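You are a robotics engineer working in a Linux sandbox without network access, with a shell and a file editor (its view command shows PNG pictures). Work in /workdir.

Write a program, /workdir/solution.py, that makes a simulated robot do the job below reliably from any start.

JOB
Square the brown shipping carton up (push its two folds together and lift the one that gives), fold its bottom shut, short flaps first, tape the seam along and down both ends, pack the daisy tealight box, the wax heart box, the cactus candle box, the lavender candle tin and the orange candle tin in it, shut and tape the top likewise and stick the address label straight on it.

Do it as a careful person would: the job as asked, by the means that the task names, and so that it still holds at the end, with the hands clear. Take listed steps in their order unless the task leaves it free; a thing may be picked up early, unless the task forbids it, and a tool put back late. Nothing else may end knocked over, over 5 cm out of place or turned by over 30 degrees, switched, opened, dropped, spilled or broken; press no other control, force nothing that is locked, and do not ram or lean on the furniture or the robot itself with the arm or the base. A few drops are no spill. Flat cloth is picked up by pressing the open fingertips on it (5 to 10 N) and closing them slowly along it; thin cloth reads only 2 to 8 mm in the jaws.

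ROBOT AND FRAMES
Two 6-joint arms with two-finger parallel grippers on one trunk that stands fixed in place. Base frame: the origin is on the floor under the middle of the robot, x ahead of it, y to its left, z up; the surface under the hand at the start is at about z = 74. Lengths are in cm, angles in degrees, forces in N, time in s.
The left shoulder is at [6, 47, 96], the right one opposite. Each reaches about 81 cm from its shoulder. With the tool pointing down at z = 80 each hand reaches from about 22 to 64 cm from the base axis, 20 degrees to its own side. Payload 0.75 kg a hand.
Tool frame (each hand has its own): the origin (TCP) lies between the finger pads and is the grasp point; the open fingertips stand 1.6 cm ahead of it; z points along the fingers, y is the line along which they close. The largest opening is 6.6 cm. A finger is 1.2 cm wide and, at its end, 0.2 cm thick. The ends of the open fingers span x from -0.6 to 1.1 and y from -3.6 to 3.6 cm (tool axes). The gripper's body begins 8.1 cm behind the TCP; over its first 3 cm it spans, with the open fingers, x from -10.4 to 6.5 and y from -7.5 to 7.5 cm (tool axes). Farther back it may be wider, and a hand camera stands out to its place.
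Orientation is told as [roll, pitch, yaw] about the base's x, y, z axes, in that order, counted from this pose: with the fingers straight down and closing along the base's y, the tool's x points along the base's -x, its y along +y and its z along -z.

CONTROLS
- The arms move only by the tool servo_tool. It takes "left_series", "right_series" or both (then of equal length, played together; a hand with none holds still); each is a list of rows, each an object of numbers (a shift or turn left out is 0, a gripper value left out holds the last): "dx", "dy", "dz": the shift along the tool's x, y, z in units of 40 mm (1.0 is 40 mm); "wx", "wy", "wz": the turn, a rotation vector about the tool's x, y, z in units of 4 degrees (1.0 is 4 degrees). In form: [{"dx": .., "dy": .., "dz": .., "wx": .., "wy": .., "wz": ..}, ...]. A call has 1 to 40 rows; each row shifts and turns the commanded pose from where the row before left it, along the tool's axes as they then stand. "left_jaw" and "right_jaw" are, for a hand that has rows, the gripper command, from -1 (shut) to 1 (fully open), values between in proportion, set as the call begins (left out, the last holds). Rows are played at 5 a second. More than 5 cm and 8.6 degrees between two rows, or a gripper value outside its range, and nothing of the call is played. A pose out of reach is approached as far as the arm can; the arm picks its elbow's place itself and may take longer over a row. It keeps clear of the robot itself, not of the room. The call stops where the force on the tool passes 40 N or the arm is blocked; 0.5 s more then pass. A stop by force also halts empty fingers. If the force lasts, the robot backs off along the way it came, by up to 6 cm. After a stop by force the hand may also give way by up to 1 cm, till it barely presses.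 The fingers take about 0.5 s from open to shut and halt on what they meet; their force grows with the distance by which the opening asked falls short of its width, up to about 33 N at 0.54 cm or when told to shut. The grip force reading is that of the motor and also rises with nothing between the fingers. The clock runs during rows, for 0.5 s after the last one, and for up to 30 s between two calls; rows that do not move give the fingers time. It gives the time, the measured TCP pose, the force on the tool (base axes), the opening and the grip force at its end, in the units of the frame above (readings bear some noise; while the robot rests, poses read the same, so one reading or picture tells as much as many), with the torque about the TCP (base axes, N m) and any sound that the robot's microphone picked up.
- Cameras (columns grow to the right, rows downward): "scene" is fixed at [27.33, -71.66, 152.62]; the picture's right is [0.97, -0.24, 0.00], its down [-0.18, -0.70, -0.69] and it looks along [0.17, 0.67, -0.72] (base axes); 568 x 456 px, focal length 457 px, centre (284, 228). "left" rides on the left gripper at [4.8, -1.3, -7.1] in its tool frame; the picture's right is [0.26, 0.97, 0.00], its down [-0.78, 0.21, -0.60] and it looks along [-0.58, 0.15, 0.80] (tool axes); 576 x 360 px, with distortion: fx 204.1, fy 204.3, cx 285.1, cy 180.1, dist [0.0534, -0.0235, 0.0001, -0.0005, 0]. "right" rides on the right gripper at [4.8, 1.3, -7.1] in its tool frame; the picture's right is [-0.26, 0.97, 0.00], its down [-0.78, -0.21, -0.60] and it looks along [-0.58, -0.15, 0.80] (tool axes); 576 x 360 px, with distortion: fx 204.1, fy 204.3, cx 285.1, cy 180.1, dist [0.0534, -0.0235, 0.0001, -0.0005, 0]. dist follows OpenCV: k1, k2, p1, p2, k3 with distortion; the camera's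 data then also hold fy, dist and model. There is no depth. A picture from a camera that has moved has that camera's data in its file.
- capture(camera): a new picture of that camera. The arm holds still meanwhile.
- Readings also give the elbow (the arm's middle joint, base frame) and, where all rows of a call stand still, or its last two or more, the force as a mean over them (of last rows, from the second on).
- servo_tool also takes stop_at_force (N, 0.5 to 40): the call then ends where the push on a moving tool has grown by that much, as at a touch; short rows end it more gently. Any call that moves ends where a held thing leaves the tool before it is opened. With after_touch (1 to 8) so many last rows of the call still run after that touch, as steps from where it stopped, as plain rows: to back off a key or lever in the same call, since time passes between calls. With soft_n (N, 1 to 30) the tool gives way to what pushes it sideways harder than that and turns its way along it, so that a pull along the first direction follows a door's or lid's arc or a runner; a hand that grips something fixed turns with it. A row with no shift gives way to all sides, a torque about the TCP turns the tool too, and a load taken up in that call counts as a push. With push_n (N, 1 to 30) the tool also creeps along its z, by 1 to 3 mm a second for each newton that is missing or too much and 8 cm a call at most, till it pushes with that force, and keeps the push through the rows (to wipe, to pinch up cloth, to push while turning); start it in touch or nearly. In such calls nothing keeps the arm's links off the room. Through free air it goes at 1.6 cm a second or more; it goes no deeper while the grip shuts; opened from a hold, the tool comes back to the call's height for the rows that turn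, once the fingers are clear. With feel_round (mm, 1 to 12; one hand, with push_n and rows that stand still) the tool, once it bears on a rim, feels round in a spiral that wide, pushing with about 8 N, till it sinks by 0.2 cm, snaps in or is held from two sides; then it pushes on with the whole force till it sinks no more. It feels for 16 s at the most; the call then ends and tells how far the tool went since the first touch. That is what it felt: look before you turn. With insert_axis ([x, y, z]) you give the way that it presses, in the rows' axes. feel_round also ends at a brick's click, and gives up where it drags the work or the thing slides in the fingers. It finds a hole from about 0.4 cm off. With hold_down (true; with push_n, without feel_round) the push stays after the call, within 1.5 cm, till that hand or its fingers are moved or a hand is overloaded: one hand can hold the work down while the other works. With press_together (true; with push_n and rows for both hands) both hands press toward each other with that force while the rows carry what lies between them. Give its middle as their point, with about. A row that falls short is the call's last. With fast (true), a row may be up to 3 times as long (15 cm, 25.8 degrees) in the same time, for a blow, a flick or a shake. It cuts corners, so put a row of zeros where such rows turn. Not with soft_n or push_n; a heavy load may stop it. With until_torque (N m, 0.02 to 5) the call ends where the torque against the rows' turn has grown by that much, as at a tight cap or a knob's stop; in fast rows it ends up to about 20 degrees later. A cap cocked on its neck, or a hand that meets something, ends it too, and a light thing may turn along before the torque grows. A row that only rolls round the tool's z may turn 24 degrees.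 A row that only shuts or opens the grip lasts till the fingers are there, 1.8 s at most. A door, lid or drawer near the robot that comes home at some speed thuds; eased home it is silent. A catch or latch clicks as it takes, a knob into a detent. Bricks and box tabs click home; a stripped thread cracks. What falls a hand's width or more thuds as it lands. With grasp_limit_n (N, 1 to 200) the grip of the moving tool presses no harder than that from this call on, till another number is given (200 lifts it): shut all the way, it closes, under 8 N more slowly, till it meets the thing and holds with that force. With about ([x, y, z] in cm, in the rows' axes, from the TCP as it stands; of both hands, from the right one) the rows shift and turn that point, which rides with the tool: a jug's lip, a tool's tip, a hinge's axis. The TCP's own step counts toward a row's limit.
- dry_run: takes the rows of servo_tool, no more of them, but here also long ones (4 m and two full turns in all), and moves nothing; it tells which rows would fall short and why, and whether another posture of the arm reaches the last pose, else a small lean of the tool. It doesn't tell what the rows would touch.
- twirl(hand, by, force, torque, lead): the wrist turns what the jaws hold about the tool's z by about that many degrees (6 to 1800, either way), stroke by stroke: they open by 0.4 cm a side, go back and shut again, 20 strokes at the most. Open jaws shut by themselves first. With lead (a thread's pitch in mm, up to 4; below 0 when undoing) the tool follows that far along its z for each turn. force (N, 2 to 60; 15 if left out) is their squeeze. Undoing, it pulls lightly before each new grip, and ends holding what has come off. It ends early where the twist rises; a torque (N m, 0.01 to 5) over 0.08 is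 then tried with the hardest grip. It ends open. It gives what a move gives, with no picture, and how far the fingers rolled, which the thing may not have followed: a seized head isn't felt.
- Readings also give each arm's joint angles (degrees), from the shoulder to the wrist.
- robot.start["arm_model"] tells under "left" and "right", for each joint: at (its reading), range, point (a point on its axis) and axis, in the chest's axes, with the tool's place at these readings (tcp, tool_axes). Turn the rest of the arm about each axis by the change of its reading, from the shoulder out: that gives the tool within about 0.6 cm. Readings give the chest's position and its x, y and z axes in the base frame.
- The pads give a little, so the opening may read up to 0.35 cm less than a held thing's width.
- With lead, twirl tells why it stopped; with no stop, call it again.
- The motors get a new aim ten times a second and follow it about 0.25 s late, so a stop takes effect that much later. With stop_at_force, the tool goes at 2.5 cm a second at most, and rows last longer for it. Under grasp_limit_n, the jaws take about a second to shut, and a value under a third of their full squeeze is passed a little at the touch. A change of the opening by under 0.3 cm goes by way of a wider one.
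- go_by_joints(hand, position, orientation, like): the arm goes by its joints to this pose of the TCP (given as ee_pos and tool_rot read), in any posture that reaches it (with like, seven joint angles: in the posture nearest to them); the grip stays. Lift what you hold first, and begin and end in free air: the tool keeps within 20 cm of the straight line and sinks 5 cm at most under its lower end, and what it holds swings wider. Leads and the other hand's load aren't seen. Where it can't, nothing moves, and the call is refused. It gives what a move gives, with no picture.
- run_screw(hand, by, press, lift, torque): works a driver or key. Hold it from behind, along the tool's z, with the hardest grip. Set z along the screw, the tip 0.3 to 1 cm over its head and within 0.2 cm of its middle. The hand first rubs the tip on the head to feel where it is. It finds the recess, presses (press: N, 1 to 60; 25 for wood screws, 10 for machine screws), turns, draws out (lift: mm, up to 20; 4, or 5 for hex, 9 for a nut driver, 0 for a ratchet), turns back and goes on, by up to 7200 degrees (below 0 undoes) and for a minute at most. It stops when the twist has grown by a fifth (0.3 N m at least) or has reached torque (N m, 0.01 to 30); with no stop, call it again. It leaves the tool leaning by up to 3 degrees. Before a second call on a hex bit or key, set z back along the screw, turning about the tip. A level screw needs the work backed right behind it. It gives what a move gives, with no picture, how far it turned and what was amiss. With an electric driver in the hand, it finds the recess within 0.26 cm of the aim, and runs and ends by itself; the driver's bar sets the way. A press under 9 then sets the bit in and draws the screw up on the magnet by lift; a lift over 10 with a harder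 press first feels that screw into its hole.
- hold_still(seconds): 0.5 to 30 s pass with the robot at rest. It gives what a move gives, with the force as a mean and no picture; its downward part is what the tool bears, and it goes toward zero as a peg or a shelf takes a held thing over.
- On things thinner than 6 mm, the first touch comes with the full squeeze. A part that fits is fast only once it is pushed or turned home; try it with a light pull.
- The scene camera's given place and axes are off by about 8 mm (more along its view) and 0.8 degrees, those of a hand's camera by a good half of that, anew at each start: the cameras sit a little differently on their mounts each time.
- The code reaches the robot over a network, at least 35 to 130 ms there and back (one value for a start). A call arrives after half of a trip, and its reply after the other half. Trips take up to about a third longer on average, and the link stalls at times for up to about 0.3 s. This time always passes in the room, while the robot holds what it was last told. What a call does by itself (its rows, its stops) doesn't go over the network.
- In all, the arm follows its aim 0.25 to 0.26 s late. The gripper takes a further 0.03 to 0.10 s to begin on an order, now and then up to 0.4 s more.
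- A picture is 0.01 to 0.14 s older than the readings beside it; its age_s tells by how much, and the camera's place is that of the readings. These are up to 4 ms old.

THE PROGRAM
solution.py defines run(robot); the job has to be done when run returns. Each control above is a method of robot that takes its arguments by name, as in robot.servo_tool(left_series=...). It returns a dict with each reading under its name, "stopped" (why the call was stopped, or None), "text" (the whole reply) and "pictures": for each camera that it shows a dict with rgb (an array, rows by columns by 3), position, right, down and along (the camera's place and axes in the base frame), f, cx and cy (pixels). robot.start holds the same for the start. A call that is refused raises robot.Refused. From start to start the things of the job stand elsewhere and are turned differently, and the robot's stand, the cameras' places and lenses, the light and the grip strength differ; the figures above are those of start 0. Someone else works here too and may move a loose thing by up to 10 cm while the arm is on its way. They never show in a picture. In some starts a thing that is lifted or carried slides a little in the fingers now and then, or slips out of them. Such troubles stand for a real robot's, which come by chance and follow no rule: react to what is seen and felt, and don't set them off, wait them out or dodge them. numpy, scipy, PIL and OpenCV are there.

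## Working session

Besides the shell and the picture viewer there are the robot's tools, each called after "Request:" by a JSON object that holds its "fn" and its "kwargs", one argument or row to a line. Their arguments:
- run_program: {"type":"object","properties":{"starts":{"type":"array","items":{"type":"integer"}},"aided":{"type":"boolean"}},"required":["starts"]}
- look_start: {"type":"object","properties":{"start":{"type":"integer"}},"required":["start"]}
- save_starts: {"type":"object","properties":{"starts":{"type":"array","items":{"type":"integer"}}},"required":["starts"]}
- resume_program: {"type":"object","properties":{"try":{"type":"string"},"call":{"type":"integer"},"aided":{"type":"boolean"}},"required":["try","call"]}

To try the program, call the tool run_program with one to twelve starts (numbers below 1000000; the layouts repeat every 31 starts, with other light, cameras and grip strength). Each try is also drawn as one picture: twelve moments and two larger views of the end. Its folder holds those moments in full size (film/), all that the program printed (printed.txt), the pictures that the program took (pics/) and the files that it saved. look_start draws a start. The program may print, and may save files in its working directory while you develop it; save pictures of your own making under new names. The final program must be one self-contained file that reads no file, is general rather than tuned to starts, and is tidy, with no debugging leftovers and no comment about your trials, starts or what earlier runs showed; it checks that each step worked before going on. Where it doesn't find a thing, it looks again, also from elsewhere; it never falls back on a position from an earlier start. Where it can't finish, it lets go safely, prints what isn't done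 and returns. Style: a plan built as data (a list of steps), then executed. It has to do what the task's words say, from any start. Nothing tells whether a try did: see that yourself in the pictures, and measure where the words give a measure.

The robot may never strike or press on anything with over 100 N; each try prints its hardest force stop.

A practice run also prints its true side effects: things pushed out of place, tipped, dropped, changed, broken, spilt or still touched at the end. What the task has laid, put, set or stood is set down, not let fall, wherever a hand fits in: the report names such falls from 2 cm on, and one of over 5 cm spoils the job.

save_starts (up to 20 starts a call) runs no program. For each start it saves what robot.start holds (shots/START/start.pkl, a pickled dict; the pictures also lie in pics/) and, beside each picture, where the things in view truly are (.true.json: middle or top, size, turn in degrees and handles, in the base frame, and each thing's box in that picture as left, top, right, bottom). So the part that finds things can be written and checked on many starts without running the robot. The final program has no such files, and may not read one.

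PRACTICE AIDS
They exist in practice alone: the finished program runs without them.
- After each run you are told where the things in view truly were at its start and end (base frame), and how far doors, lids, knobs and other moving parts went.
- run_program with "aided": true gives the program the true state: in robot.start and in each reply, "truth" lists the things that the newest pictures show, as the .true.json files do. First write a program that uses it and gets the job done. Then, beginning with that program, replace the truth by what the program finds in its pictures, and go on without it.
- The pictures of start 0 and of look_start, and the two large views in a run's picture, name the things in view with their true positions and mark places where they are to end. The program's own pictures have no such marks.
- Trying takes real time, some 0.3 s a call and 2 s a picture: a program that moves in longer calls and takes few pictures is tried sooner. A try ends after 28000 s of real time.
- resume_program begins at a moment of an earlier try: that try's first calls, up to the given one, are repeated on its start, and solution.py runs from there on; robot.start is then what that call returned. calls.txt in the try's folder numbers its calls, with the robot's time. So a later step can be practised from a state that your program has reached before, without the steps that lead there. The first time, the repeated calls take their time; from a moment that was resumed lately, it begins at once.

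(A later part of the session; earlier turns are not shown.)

```bash
cd /workdir && wc -l src/*.py && cat src/j_plan.py
```

```text
  141 src/a_geometry.py
  124 src/b_arm.py
  271 src/c_motion.py
  155 src/d_things.py
  238 src/e_vision.py
  189 src/f_job.py
  289 src/g_carton.py
  152 src/h_tape.py
  268 src/i_goods.py
  118 src/j_plan.py
 1945 total
# ---------------------------------------------------------------------------------------------------------------------
# The plan
# ---------------------------------------------------------------------------------------------------------------------

@dataclass
class Step:
    what: str
    action: object
    arguments: tuple = ()
    back: int = 0  # how many of the steps before it have to be done again after a trouble


def clear_hands(job):
    job.rest(job.left, job.right)


PLAN = [
    Step("calibrate the arms on the flat carton", learn_arms),
    Step("find the things on the table", survey_table),
    Step("make room for the carton", make_room),
    Step("square the carton up", square_up, back=1),
    Step("stand the carton bottom up", stand_bottom_up, back=2),
    Step("fold the bottom's short flaps", fold_short_flaps, (148,)),
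    Step("fold the bottom's long flaps", fold_long_flaps),
    Step("tape the bottom", tape_seam, back=1),
    Step("put the tape gun back", return_gun),
    Step("check the bottom's tape", check_tape),
    Step("turn the carton upright", turn_upright),
    Step("open the top wide", open_wide),
    Step("pack the daisy tealight box", pack, (0, Berth((1.5, -2.8), (2.8, -2.8), -90, (17,), shove=True))),
    Step("pack the wax heart box", pack, (1, Berth((-1.5, -2.8), (-2.8, -2.8), -90, (17,), shove=True))),
    Step("pack the cactus candle box", pack, (2, Berth((-1.5, -4.4), (-1.5, -5), -90, (18,)))),
    Step("pack the lavender candle tin", pack, (3, Berth((-1.6, 4.5), (-1.6, 5.1), 90, (18,)))),
    Step("pack the orange candle tin", pack, (4, Berth((3.2, 0.6), (1.9, 0.5), 90, (7, 14)))),
    Step("bring the carton back to its working place", bring_to, (WORKING_PLACE,)),
    Step("fold the top's short flaps", fold_short_flaps, (141,)),
    Step("fold the top's long flaps", fold_long_flaps),
    Step("tape the top", tape_seam, back=1),
    Step("put the tape gun back", return_gun),
    Step("check the top's tape", check_tape),
    Step("take the address label", take_label),
    Step("stick the address label on", stick_label),
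    Step("take the hands clear", clear_hands),
]


TRIES = 4
ESCAPES = unit(lattice((-1, 0, 1), (-1, 0, 1), (0.3, 1.2, 4)))


def back_off(job, arm):
    """Take a hand out into free air, each time in the direction that gains the most room."""
    body, obstacles = job.body, job.obstacles()
    for _ in range(5):
        if body.clearance(arm, arm.q[None], obstacles, arm.opening)[0] > 2:
            break
        q, stretch = arm.solve(arm.pose.p + ESCAPES[:, None] * vec(1.5, 3, 4.5)[:, None], arm.pose.R)
        room = body.clearance(arm, q.reshape(-1, 6), obstacles, arm.opening).reshape(stretch.shape)
        merit = (np.minimum(room, 3) - 20 * np.maximum(stretch - REACH + 0.1, 0)).mean(1) + ESCAPES[:, 2]
        body.move(arm, arm.pose.shifted(4.5 * ESCAPES[merit.argmax()]))
    body.anchor(arm)


def let_go(job, arm):
    """Set down what a hand holds, unless it has slipped out."""
    if arm in job.held and job.body.width(arm) < 1:
        release(job, arm, rise=0)
    if arm in job.held:
        put_back(job, arm)


def take_stock(job):
    if job.calibrated:
        job.survey_carton()
        survey_table(job)


def attempt(job, what, action, *arguments):
    """Tells whether an action has worked."""
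    try:
        action(job, *arguments)
    except (Trouble, job.body.robot.Refused) as trouble:
        print(f"Could not {what}: {trouble}.")
        dbg(job, ('trouble', trouble))
        return False
    return True


def recover(job):
    for action in (back_off, let_go):
        for arm in (job.right, job.left):
            attempt(job, f"free the {arm.name} hand", action, arm)
    attempt(job, "see how things stand", take_stock)


def execute(job, plan, index=0):
    """Carry out the steps; returns those that are not done."""
    troubles = [0] * len(plan)
    while index < len(plan) and max(troubles) < TRIES:
        step = plan[index]
        if attempt(job, step.what, step.action, *step.arguments):
            index += 1
            dbg(job, ('mark', index), False)
        else:
            troubles[index] += 1
            index -= step.back
            recover(job)
    return plan[index:]


def run(robot):
    job = Job(robot)
    undone = execute(job, PLAN)
    if undone:
        attempt(job, "take the hands clear", clear_hands)
        print("Not done: " + "; ".join(step.what for step in undone) + ".")
    else:
        print("The carton is packed, taped and labelled.")
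```

```bash
cd /workdir && cat src/a_geometry.py src/b_arm.py src/c_motion.py
```

```text
"""Erect a flat shipping carton, tape its bottom, pack five goods, tape the top and stick the label on.

Lengths are in cm, angles in degrees, forces in N and torques in N m. PLAN, at the end of the file, lists the steps.
"""
import copy
import functools
import itertools
from dataclasses import dataclass, field, replace

import cv2
import numpy as np
from scipy.ndimage import map_coordinates
from scipy.spatial.distance import cdist
from scipy.spatial.transform import Rotation


class Trouble(Exception):
    """A step did not work out."""


# ---------------------------------------------------------------------------------------------------------------------
# Geometry
# ---------------------------------------------------------------------------------------------------------------------

X, Y, Z = np.eye(3)
SIDES = (1, -1)
TABLE = 74.0


def vec(*values):
    return np.array(values, float)


def unit(a):
    return a / np.linalg.norm(a, axis=-1, keepdims=True)


def sin(degrees):
    return np.sin(np.radians(degrees))


def cos(degrees):
    return np.cos(np.radians(degrees))


def atan2(y, x):
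    return np.degrees(np.arctan2(y, x))


def wrap(degrees, period=360):
    return (degrees + period / 2) % period - period / 2


def turn(axis, degrees):
    """The rotation about an axis; a stack of rotations for an array of angles."""
    x, y, z = axis / np.sqrt(axis @ axis)
    skew = np.array([[0, -z, y], [z, 0, -x], [-y, x, 0]])
    angle = np.asarray(degrees, float)[..., None, None]
    return np.eye(3) + sin(angle) * skew + (1 - cos(angle)) * (skew @ skew)


def from_rotvec(degrees):
    return Rotation.from_rotvec(np.radians(degrees)).as_matrix()


def to_rotvec(axes):
    return np.degrees(Rotation.from_matrix(axes).as_rotvec())


def angle_between(a, b):
    """The angle of the turn between two sets of axes, or stacks of them."""
    return np.degrees(np.arccos(np.clip(((a * b).sum((-1, -2)) - 1) / 2, -1, 1)))


def axes_along(z, y):
    """Axes with the given z and a y as near as can be to the given one."""
    z = unit(z)
    y = unit(y - z * (z @ y))
    return np.c_[np.cross(y, z), y, z]


class Pose:
    """A place p and axes R. Poses compose with @; called with points, a pose carries them out of its own frame."""

    def __init__(self, p=(0, 0, 0), R=np.eye(3)):
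        self.p, self.R = np.array(p, float), np.array(R, float)

    def __matmul__(self, other):
        return Pose(self(other.p), self.R @ other.R)

    def __call__(self, *points):
        return self.p + np.asarray(points[0] if len(points) == 1 else points, float) @ self.R.T

    def local(self, points):
        return (points - self.p) @ self.R

    def inverse(self):
        return Pose(-self.p @ self.R, self.R.T)

    def shifted(self, by):
        return Pose(self.p + by, self.R)

    def toward(self, other, share):
        return Pose(self.p + share * (other.p - self.p), self.R @ from_rotvec(share * to_rotvec(self.R.T @ other.R)))

    @property
    def yaw(self):
        return atan2(self.R[1, 0], self.R[0, 0])


def level(x, y, z, yaw):
    return Pose((x, y, z), turn(Z, yaw))


@dataclass(eq=False)
class Block:
    """A box-shaped obstacle."""
    pose: Pose
    half: tuple

    def distance(self, points):
        beyond = np.abs(self.pose.local(points)) - self.half
        outside = np.maximum(beyond, 0)
        inside = np.minimum(np.maximum(np.maximum(beyond[..., 0], beyond[..., 1]), beyond[..., 2]), 0)
        return np.sqrt(np.einsum("...i,...i", outside, outside)) + inside

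    def pierced(self, eye, points, until=np.inf):
        """Whether the lines of sight from an eye through points meet the block, within a share of the way to them."""
        origin, rays = self.pose.local(eye), (points - eye) @ self.pose.R + 1e-9
        middle, half = -origin / rays, np.abs(self.half / rays)
        return np.maximum((middle - half).max(-1), 0) < np.minimum((middle + half).min(-1), until)


def placed(blocks, pose):
    return [Block(pose @ block.pose, block.half) for block in blocks]


def lattice(*ticks):
    return np.stack(np.meshgrid(*ticks, indexing="ij"), -1).reshape(-1, len(ticks)).astype(float)


# ---------------------------------------------------------------------------------------------------------------------
# The arms: kinematics, hull, softness
# ---------------------------------------------------------------------------------------------------------------------

UPPER_ARM, FOREARM, HAND, ELBOW_KINK = 30.59, 30.0, 20.0, 11.3
REACH = 59.8
JOINT_LOW, JOINT_HIGH = vec(-80, -60, 20, -168, -100, -168), vec(120, 69, 172, 168, 122, 168)
STIFFNESS = vec(2.0, 2.7, 4.5, 1.3, 1.0, 0.3)  # N m per degree
FINGERTIP, WIDE, SHUT = 1.6, 6.6, 0.3
POINTING_DOWN = np.diag([-1.0, 1.0, -1.0])


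def fingertip_at(point, axes, x=0.25, y=0.0):
    """The tool pose that puts a place on the line of the fingertips at a point."""
    return Pose(point - axes @ vec(x, y, FINGERTIP), axes)


class Arm:
    """One arm. Joint angles and poses are true ones: readings plus the errors that calibration has found."""

    def __init__(self, name):
        self.name = name
        self.sign = 1 if name == "right" else -1
        self.zero_error = np.zeros(6)
        self.base_error = np.zeros(3)
        self.q = np.zeros(6)          # where the joints are meant to be
        self.give = np.zeros(6)       # how far beyond that they are commanded, in order to press
        self.rubbing = np.zeros(6)    # which way each joint's friction is loaded, from -1 to 1
        self.command = Pose()         # the pose that the robot was last told, in its own reckoning
        self.opening = WIDE
        self.load = np.zeros((0, 4))  # balls (x, y, z, radius) that cover the held thing, in the tool frame

    @property
    def shoulder(self):
        return vec(6, -47 * self.sign, 96) + self.base_error

    def links(self, q):
        """Elbow, wrist and tool axes for joint angles, or for a stack of them."""
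        waist = turn(Z, self.sign * q[..., 0])
        elbow = self.shoulder + UPPER_ARM * (waist @ turn(Y, q[..., 1] + ELBOW_KINK))[..., 2]
        forearm = waist @ turn(Y, q[..., 1] + q[..., 2])
        tool = forearm @ turn(Z, self.sign * q[..., 3]) @ turn(Y, q[..., 4]) @ turn(Z, self.sign * q[..., 5])
        return elbow, elbow + FOREARM * forearm[..., 2], tool

    def pose_at(self, q):
        _, wrist, tool = self.links(q)
        return Pose(wrist + HAND * tool[:, 2], tool)

    @property
    def pose(self):
        return self.pose_at(self.q)

    def solve(self, p, R):
        """Joint angles, with the wrist bent downward, and the shoulder-to-wrist distance for stacks of tool poses."""
        wrist = p - HAND * R[..., 2] - self.shoulder
        stretch = np.linalg.norm(wrist, axis=-1)
        heading = atan2(wrist[..., 1], wrist[..., 0])
        bend = np.degrees(np.arccos(np.clip(
            (stretch ** 2 - UPPER_ARM ** 2 - FOREARM ** 2) / (2 * UPPER_ARM * FOREARM), -1, 1)))
        lean = (atan2(np.hypot(wrist[..., 0], wrist[..., 1]), wrist[..., 2])
                - atan2(FOREARM * sin(bend), UPPER_ARM + FOREARM * cos(bend)))
        rest = np.swapaxes(turn(Z, heading) @ turn(Y, lean + bend), -1, -2) @ R
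        return np.stack([self.sign * heading, lean - ELBOW_KINK, bend + ELBOW_KINK,
                         self.sign * atan2(rest[..., 1, 2], rest[..., 0, 2]),
                         np.degrees(np.arccos(np.clip(rest[..., 2, 2], -1, 1))),
                         self.sign * atan2(rest[..., 2, 1], -rest[..., 2, 0])], -1), stretch

    def joints_for(self, pose, like=None):
        """Joint angles for a pose; with like, in that one of the wrist's two postures which is nearer to these."""
        q, stretch = self.solve(pose.p, pose.R)
        if like is not None:
            flipped = vec(*q[:3], wrap(q[3] + 180), -q[4], wrap(q[5] + 180))
            q = min(q, flipped, key=lambda option: np.abs(option - like).sum())
        if stretch > REACH or (q < JOINT_LOW).any() or (q > JOINT_HIGH).any():
            raise Trouble(f"the {self.name} arm does not reach {pose.p.round(1)} (joints {q.round()})")
        return q

    @staticmethod
    def comfort(q, stretch):
        """How far postures are from the arm's limits and from a straight wrist, on the scale of a clearance."""
        wrist_limit = np.where(np.abs(q[..., 5]) > 125, 100, 120)
        return np.min([(REACH - 0.3 - stretch) * 0.7, (68 - q[..., 1]) / 3, (155 - q[..., 2]) / 6,
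                       (150 - np.abs(q[..., 3])) / 8, (q[..., 4] - 10) / 8, (wrist_limit - q[..., 4]) / 5,
                       (165 - np.abs(q[..., 5])) / 8], 0)

    def give_for(self, q, force, moment):
        """How far beyond q the joints must be commanded for the tool to exert a force and a moment."""
        _, wrist, tool = self.links(q + np.r_[np.zeros((1, 6)), np.eye(6) * 0.01])
        places = (wrist + HAND * tool[..., 2]) / 100
        work = (places[1:] - places[0]) @ force + np.radians(to_rotvec(tool[1:] @ tool[0].T)) @ moment
        return work / np.radians(0.01) / STIFFNESS

    def softness(self, q):
        """By how much the joints sag under the arm's weight, and by how much they stick."""
        elbow, wrist, tool = self.links(q)
        outward = turn(Z, self.sign * q[0])[:, 0]
        weight = (0.079 * (elbow - self.shoulder) + 0.113 * (wrist - self.shoulder) + 0.74 * tool[:, 2]) @ outward
        return vec(0, 0.17 * weight, -0.1, 0, 0.15, 0), vec(0.15, 0.68 + 0.11 * abs(weight), 0.6, 0.3, 0.35, 0.3)

    def command_for(self, q):
        """The pose to tell the robot so that the joints come to rest at q."""
        sag, friction = self.softness(q)
        return self.pose_at(q - self.zero_error - sag + friction * self.rubbing).shifted(-self.base_error)

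    def hand_balls(self, opening):
        """Balls (x, y, z, radius) that cover the hand, in the tool frame."""
        finger = [(0.25, 0.2, 0.9, 0.7), (0.2, 0.5, -1.3, 1.0), (0.1, 0.9, -3.5, 1.5), (-1.2, 1.3, -6, 1.5),
                  (1.2, 1.3, -6, 1.5)]
        fingers = [(x, side * (opening / 2 + y), z, radius) for x, y, z, radius in finger for side in SIDES]
        rail = [(x, y, -9.3, 1.7) for x in (-2, 2) for y in (-6, -3, 0, 3, 6)]
        bracket = [(x, y, z, 1.8) for x, z in ((-8, -12.2), (-10.2, -11.3)) for y in (-1.2, 1.2)]
        rest = [(-5, 0, -12.3, 2.4), (4.9, 1.3 * self.sign, -8.4, 1.8), (0, 0, -13, 3.2), (0, 0, -17, 3.4),
                (0, 0, -20, 3.6)]
        return np.array(fingers + rail + bracket + rest)

    def hull(self, q, balls):
        """Centres and radii of balls that cover the hand and the arm, for a stack of joint angles."""
        elbow, wrist, tool = self.links(q)
        hand = wrist[:, None] + (balls[:, :3] + HAND * Z) @ np.swapaxes(tool, 1, 2)
        shares = np.linspace(0, 1, 7)[1:, None]
        forearm = wrist[:, None] + (elbow - wrist)[:, None] * shares
        return np.concatenate([hand, forearm], 1), np.r_[balls[:, 3], 3, 3, 3, 3.5, 4, 5]


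# ---------------------------------------------------------------------------------------------------------------------
# Moving
# ---------------------------------------------------------------------------------------------------------------------

ROWS_PER_SECOND, ROWS_PER_CALL = 5, 40
AMPLE = 1.5  # a gap beyond which more room is of no further use
ATTITUDES = np.array([turn(Z, heading) @ turn(Y, lean) @ turn(Z, roll - heading) @ POINTING_DOWN
                      for lean in range(0, 91, 6)
                      for heading in np.linspace(0, 360, max(1, int(40 * sin(lean))), endpoint=False)
                      for roll in range(0, 360, 15)])


@dataclass
class Press:
    """A waypoint at which the tool is to exert a force and a moment."""
    pose: Pose
    force: np.ndarray = field(default_factory=lambda: np.zeros(3))
    moment: np.ndarray = field(default_factory=lambda: np.zeros(3))


def gap_to(obstacles, centres, radii):
    """The least gap, as far as it matters, between balls and obstacles, for each set of centres."""
    gap = np.full(centres.shape[:-1], 12.0)
    low, high = centres.reshape(-1, 3).min(0), centres.reshape(-1, 3).max(0)
    for block in obstacles:
        extent = np.abs(block.pose.R) @ block.half + 9
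        if (block.pose.p + extent > low).all() and (block.pose.p - extent < high).all():
            gap = np.minimum(gap, block.distance(centres))
    return (gap - radii).min(-1)


def touching(point, normal, axes, opening=0.0):
    """The tool's place, or a stack of places, at which the foremost corner of its fingertips meets a surface."""
    proud = 0.6 * np.abs(axes[..., 0] @ normal) + (opening / 2 + 0.2) * np.abs(axes[..., 1] @ normal)
    return point + proud[..., None] * normal - axes @ vec(0.25, 0, FINGERTIP)


def touch(point, normal, axes, force=0.0):
    """The waypoint at which the fingertips push square on a surface."""
    return Press(Pose(touching(point, normal, axes), axes), -force * normal)


def astride(line, normal, leans=range(-75, 76, 5)):
    """The attitudes that put both fingertips on a line in a surface."""
    return np.array([turn(line, lean) @ axes_along(-normal, side * line) for side in SIDES for lean in leans])


@dataclass
class Stage:
    """A moment of a stroke: the tool poses that would serve, what is in the way, and a cost for each pose."""
    places: np.ndarray
    attitudes: np.ndarray
    obstacles: list
    cost: np.ndarray = 0.0


def choose_attitudes(arm, stages, opening):
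    """One attitude for each stage, with room for the hand, easy postures and little turning; and the least ease."""
    balls = arm.hand_balls(opening)
    balls[:, 3] -= np.clip(1.5 + 0.2 * balls[:, 2], 0, 2) + (balls[:, 2] > 0)
    trail = []
    for stage in stages:
        q, stretch = arm.solve(stage.places, stage.attitudes)
        ease = np.minimum(arm.comfort(q, stretch), AMPLE)
        near = np.flatnonzero(ease > ease.max() - 3)
        q, cost = q[near], np.broadcast_to(stage.cost, len(ease))[near]
        ease = np.minimum(ease[near], gap_to(stage.obstacles, *arm.hull(q, balls)))
        cost = cost + (AMPLE - ease) * (1 + AMPLE - ease) + np.abs(q[:, [3, 5]]).sum(1) / 2000
        kept = np.flatnonzero(cost < cost.min() + 6)
        kept = kept[np.argsort(cost[kept])[:1200]]
        q, ease, cost, attitudes, before = q[kept], ease[kept], cost[kept], stage.attitudes[near[kept]], None
        if trail:
            last_q, _, last_cost, last_attitudes, _ = trail[-1]
            total = (last_cost + 5 * cdist(attitudes.reshape(-1, 9), last_attitudes.reshape(-1, 9), "sqeuclidean")
                     + np.maximum(cdist(q, last_q, "chebyshev") - 50, 0) / 4)
            before, cost = total.argmin(1), cost + total.min(1)
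        trail.append((q, ease, cost, attitudes, before))
    index, chosen, least = np.argmin(trail[-1][2]), [], AMPLE
    for _, ease, _, attitudes, before in reversed(trail):
        chosen.insert(0, attitudes[index])
        least = min(least, ease[index])
        index = None if before is None else before[index]
    return chosen, least


def attitude_at(value, keys, attitudes):
    """The attitude at a value between rising keys."""
    mark = np.interp(value, keys, np.arange(len(keys)))
    return Pose(R=attitudes[int(mark)]).toward(Pose(R=attitudes[int(np.ceil(mark))]), mark % 1).R


class Body:
    """Both arms and the link to the robot."""

    def __init__(self, robot):
        self.robot = robot
        self.reading = robot.start
        self.heard = ""
        self.left, self.right = self.arms = Arm("left"), Arm("right")
        for arm in self.arms:
            arm.q = self.joints(arm)
            droop = arm.q[[1, 2, 4]].sum() - 180
            arm.command = Pose(arm.pose_at(arm.q - droop * vec(0, 0.78, 0.22, 0, 0, 0)).p, POINTING_DOWN)

    def other(self, arm):
        return self.left if arm is self.right else self.right

    def joints(self, arm):
        return np.delete(self.reading[f"{arm.name}_joint angles"], 2) + arm.zero_error

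    def tool(self, arm):
        """Where the tool truly is."""
        return arm.pose_at(self.joints(arm))

    def width(self, arm):
        return self.reading[f"{arm.name}_grip_width"]

    def play(self, tracks, jaws=None, **options):
        """Send each arm along its track, a list of (joint angles, give) with one entry a row."""
        commands = {}
        for arm, track in tracks.items():
            commands[arm] = [arm.command]
            for q, give in track:
                arm.rubbing = np.clip(arm.rubbing + (q - arm.q) / 0.25, -1, 1)
                arm.q, arm.give = q, give
                commands[arm].append(arm.command_for(q + give))
            arm.command = commands[arm][-1]
        steps = {arm: [a.inverse() @ b for a, b in zip(poses, poses[1:])] for arm, poses in commands.items()}
        rows = {arm: [] for arm in tracks}
        for together in zip(*steps.values()):
            parts = 1 + int(max(max(np.linalg.norm(s.p) / 4.9, angle_between(s.R, np.eye(3)) / 8.4) for s in together))
            for arm, step in zip(steps, together):
                poses = [Pose().toward(step, part / parts) for part in range(parts + 1)]
                for a, b in zip(poses, poses[1:]):
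                    row = np.r_[a.local(b.p), to_rotvec(a.R.T @ b.R)] / 4
                    rows[arm].append(dict(zip(("dx", "dy", "dz", "wx", "wy", "wz"), row.tolist())))
        for arm, opening in (jaws or {}).items():
            arm.opening = opening
            options[f"{arm.name}_jaw"] = float(np.clip(2 * opening / WIDE - 1, -1, 1))
        self.heard = ""
        for begin in range(0, max(map(len, rows.values())), ROWS_PER_CALL):
            series = {f"{arm.name}_series": row[begin:begin + ROWS_PER_CALL] for arm, row in rows.items()}
            self.reading = self.robot.servo_tool(**series, **options)
            text = self.reading["text"]
            self.heard += " ".join(line for line in text.split("\n") if line.startswith("heard"))
            if self.reading["stopped"] or "out of reach" in text:
                for arm in tracks:
                    arm.q, arm.give = self.joints(arm), np.zeros(6)
                    arm.rubbing = np.divide(*arm.softness(arm.q)) * bool(self.reading["stopped"])
                    arm.command = arm.command_for(arm.q)
                raise Trouble(f"a move ended early: {self.reading['stopped'] or 'out of reach'}")

    def anchor(self, arm, drift=0.3):
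        """Take the arm, which must hang free, to be meant where it is.

        Of the way by which it has missed its aim, a share is put down to drift of the command, the rest to friction.
        """
        q = self.joints(arm)
        arm.rubbing = np.clip(arm.rubbing + (1 - drift) * (arm.q + arm.give - q) / arm.softness(q)[1], -1.4, 1.4)
        arm.q, arm.give = q, np.zeros(6)
        arm.command = arm.command_for(q)

    def stroke(self, paths, speed=5.0, turn_rate=30.0, dwell=0.0, **options):
        """Move tools in step along straight lines through waypoints, each a Pose or a Press, and dwell at the last."""
        tracks = {arm: [(arm.q, arm.give)] for arm in paths}
        for waypoints in zip(*paths.values()):
            goals = [goal if isinstance(goal, Press) else Press(goal) for goal in waypoints]
            starts = [arm.pose_at(tracks[arm][-1][0]) for arm in paths]
            seconds = max(max(np.linalg.norm(goal.pose.p - start.p) / speed,
                              angle_between(goal.pose.R, start.R) / turn_rate) for goal, start in zip(goals, starts))
            ends = [arm.give_for(arm.joints_for(goal.pose, tracks[arm][-1][0]), goal.force, goal.moment)
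                    for arm, goal in zip(paths, goals)]
            seconds = max(seconds, *(np.abs(end - tracks[arm][-1][1]).max() / 3 for arm, end in zip(paths, ends)))
            shares = np.linspace(0, 1, 2 + int(seconds * ROWS_PER_SECOND))[1:]
            for arm, start, goal, end in zip(paths, starts, goals, ends):
                give = tracks[arm][-1][1]
                for share in shares:
                    q = arm.joints_for(start.toward(goal.pose, share), tracks[arm][-1][0])
                    tracks[arm].append((q, give + share * (end - give)))
        rest = round(dwell * ROWS_PER_SECOND)
        self.play({arm: track[1:] + track[-1:] * rest for arm, track in tracks.items()}, **options)

    def move(self, arm, *waypoints, **options):
        self.stroke({arm: waypoints}, **options)

    def together(self, *moments, **options):
        """Move both tools through moments, each a waypoint for either arm."""
        self.stroke({arm: [moment[arm] for moment in moments] for arm in self.arms}, **options)

    def settle(self, arm, pose, tolerance=0.2, **options):
        """Move to a pose in free air, and make up for what the soft joints leave over."""
        for _ in range(3):
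            self.move(arm, pose, **options)
            self.anchor(arm, 0.8)
            if np.linalg.norm(arm.pose.p - pose.p) < tolerance:
                break

    def lag(self, arm):
        """How far the tool is from where it is meant to be."""
        return self.tool(arm).p - arm.pose.p

    def wait(self, seconds):
        self.reading = self.robot.hold_still(seconds=seconds)

    def set_jaws(self, arm, opening, seconds=0.4, **options):
        self.play({arm: [(arm.q, arm.give)] * round(seconds * ROWS_PER_SECOND)}, {arm: opening}, **options)

    def clearance(self, arm, q, obstacles, opening):
        """The least gap around the arm and its load, the other arm included, for a stack of joint angles."""
        other = self.other(arm)
        centres, radii = arm.hull(q, np.r_[arm.hand_balls(opening), arm.load])
        (theirs,), their_radii = other.hull(other.q[None], np.r_[other.hand_balls(other.opening), other.load])
        apart = (cdist(centres.reshape(-1, 3), theirs) - their_radii).min(1).reshape(centres.shape[:2])
        return np.minimum(gap_to(obstacles, centres, radii), (apart - radii).min(1))

    def ease(self, arm, places, attitudes, obstacles, opening):
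        """For a stack of tool poses, the lesser of comfort and clearance, and the joint angles."""
        q, stretch = arm.solve(places, attitudes)
        ease = arm.comfort(q, stretch)
        usable = ease > 0
        if usable.any():
            ease[usable] = np.minimum(ease[usable], self.clearance(arm, q[usable], obstacles, opening))
        return ease, q

    def route(self, arm, goal, obstacles, opening, room=2.5):
        """Joint angles to pass on the way to goal, found by jiggling two via points until the way is clear."""
        weights = vec(1, 1, 0.8, 0.35, 0.35, 0.25)
        at_start, at_goal = self.clearance(arm, np.array([arm.q, goal]), obstacles, opening)

        def judge(vias):
            nodes = np.array([arm.q, *vias, goal])
            marks = np.r_[0, np.cumsum(np.linalg.norm(np.diff(nodes, axis=0) * weights, axis=1))]
            along = np.linspace(0, marks[-1], int(marks[-1] / 2) + 3)
            q = np.array([np.interp(along, marks, joint) for joint in nodes.T]).T
            needed = np.minimum(room, np.minimum(at_start + 0.15 * along, at_goal + 0.15 * along[::-1]) - 0.1)
            lack = np.maximum(needed - self.clearance(arm, q, obstacles, opening), 0)
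            return marks[-1] + 40 * lack.max() + 3 * lack.sum(), (lack - 0.6 * np.maximum(needed, 0.8)).max(), lack.max()

        chance = np.random.default_rng(0)
        straight = np.array([arm.q + (goal - arm.q) * share for share in (0.25, 0.75)])
        for raised in (0, 15, 30, 45):
            best = straight - raised * vec(0, 1, 0.3, 0, 0, 0)
            verdict = judge(best)
            for attempt in range(400):
                if verdict[2] == 0 and (attempt == 0 or attempt > 100):
                    break
                jiggle = chance.normal(size=(chance.choice([1, 2]), 6)) * chance.choice([2, 5, 12]) / weights ** 0.7
                vias = np.clip(best + jiggle * (chance.random((2, 1)) < 0.75),
                               (-60, -45, 30, -160, 12, -165), (100, 66, 165, 160, 110, 165))
                if (rival := judge(vias)) < verdict:
                    best, verdict = vias, rival
            if verdict[1] <= 0:
                return [*best, goal]
        raise Trouble(f"no clear way for the {arm.name} arm")

    def travel(self, arm, goal, obstacles, opening=None, speed=18.0):
        """Go through free air to a pose or to joint angles."""
        goal = arm.joints_for(goal) if isinstance(goal, Pose) else goal
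        nodes = [arm.q, *self.route(arm, goal, obstacles, arm.opening if opening is None else opening)]
        fine = np.concatenate([np.linspace(a, b, 30) for a, b in zip(nodes, nodes[1:])])
        _, wrist, tool = arm.links(fine)
        seconds = np.max([np.linalg.norm(np.diff(wrist + HAND * tool[..., 2], axis=0), axis=1) / speed,
                          angle_between(tool[1:], tool[:-1]) / 38, np.abs(np.diff(fine, axis=0)).max(1) / 60], 0)
        rows = np.r_[0, np.cumsum(seconds)] * ROWS_PER_SECOND
        pace = np.r_[0.35, 0.7, np.ones(int(rows[-1])), 0.75, 0.5, 0.3, 0.15]
        times = np.cumsum(pace) / pace.sum() * rows[-1]
        track = np.array([np.interp(times, rows, joint) for joint in fine.T]).T
        self.play({arm: [(q, np.zeros(6)) for q in track]}, None if opening is None else {arm: opening})
        self.anchor(arm, 0.2)
```

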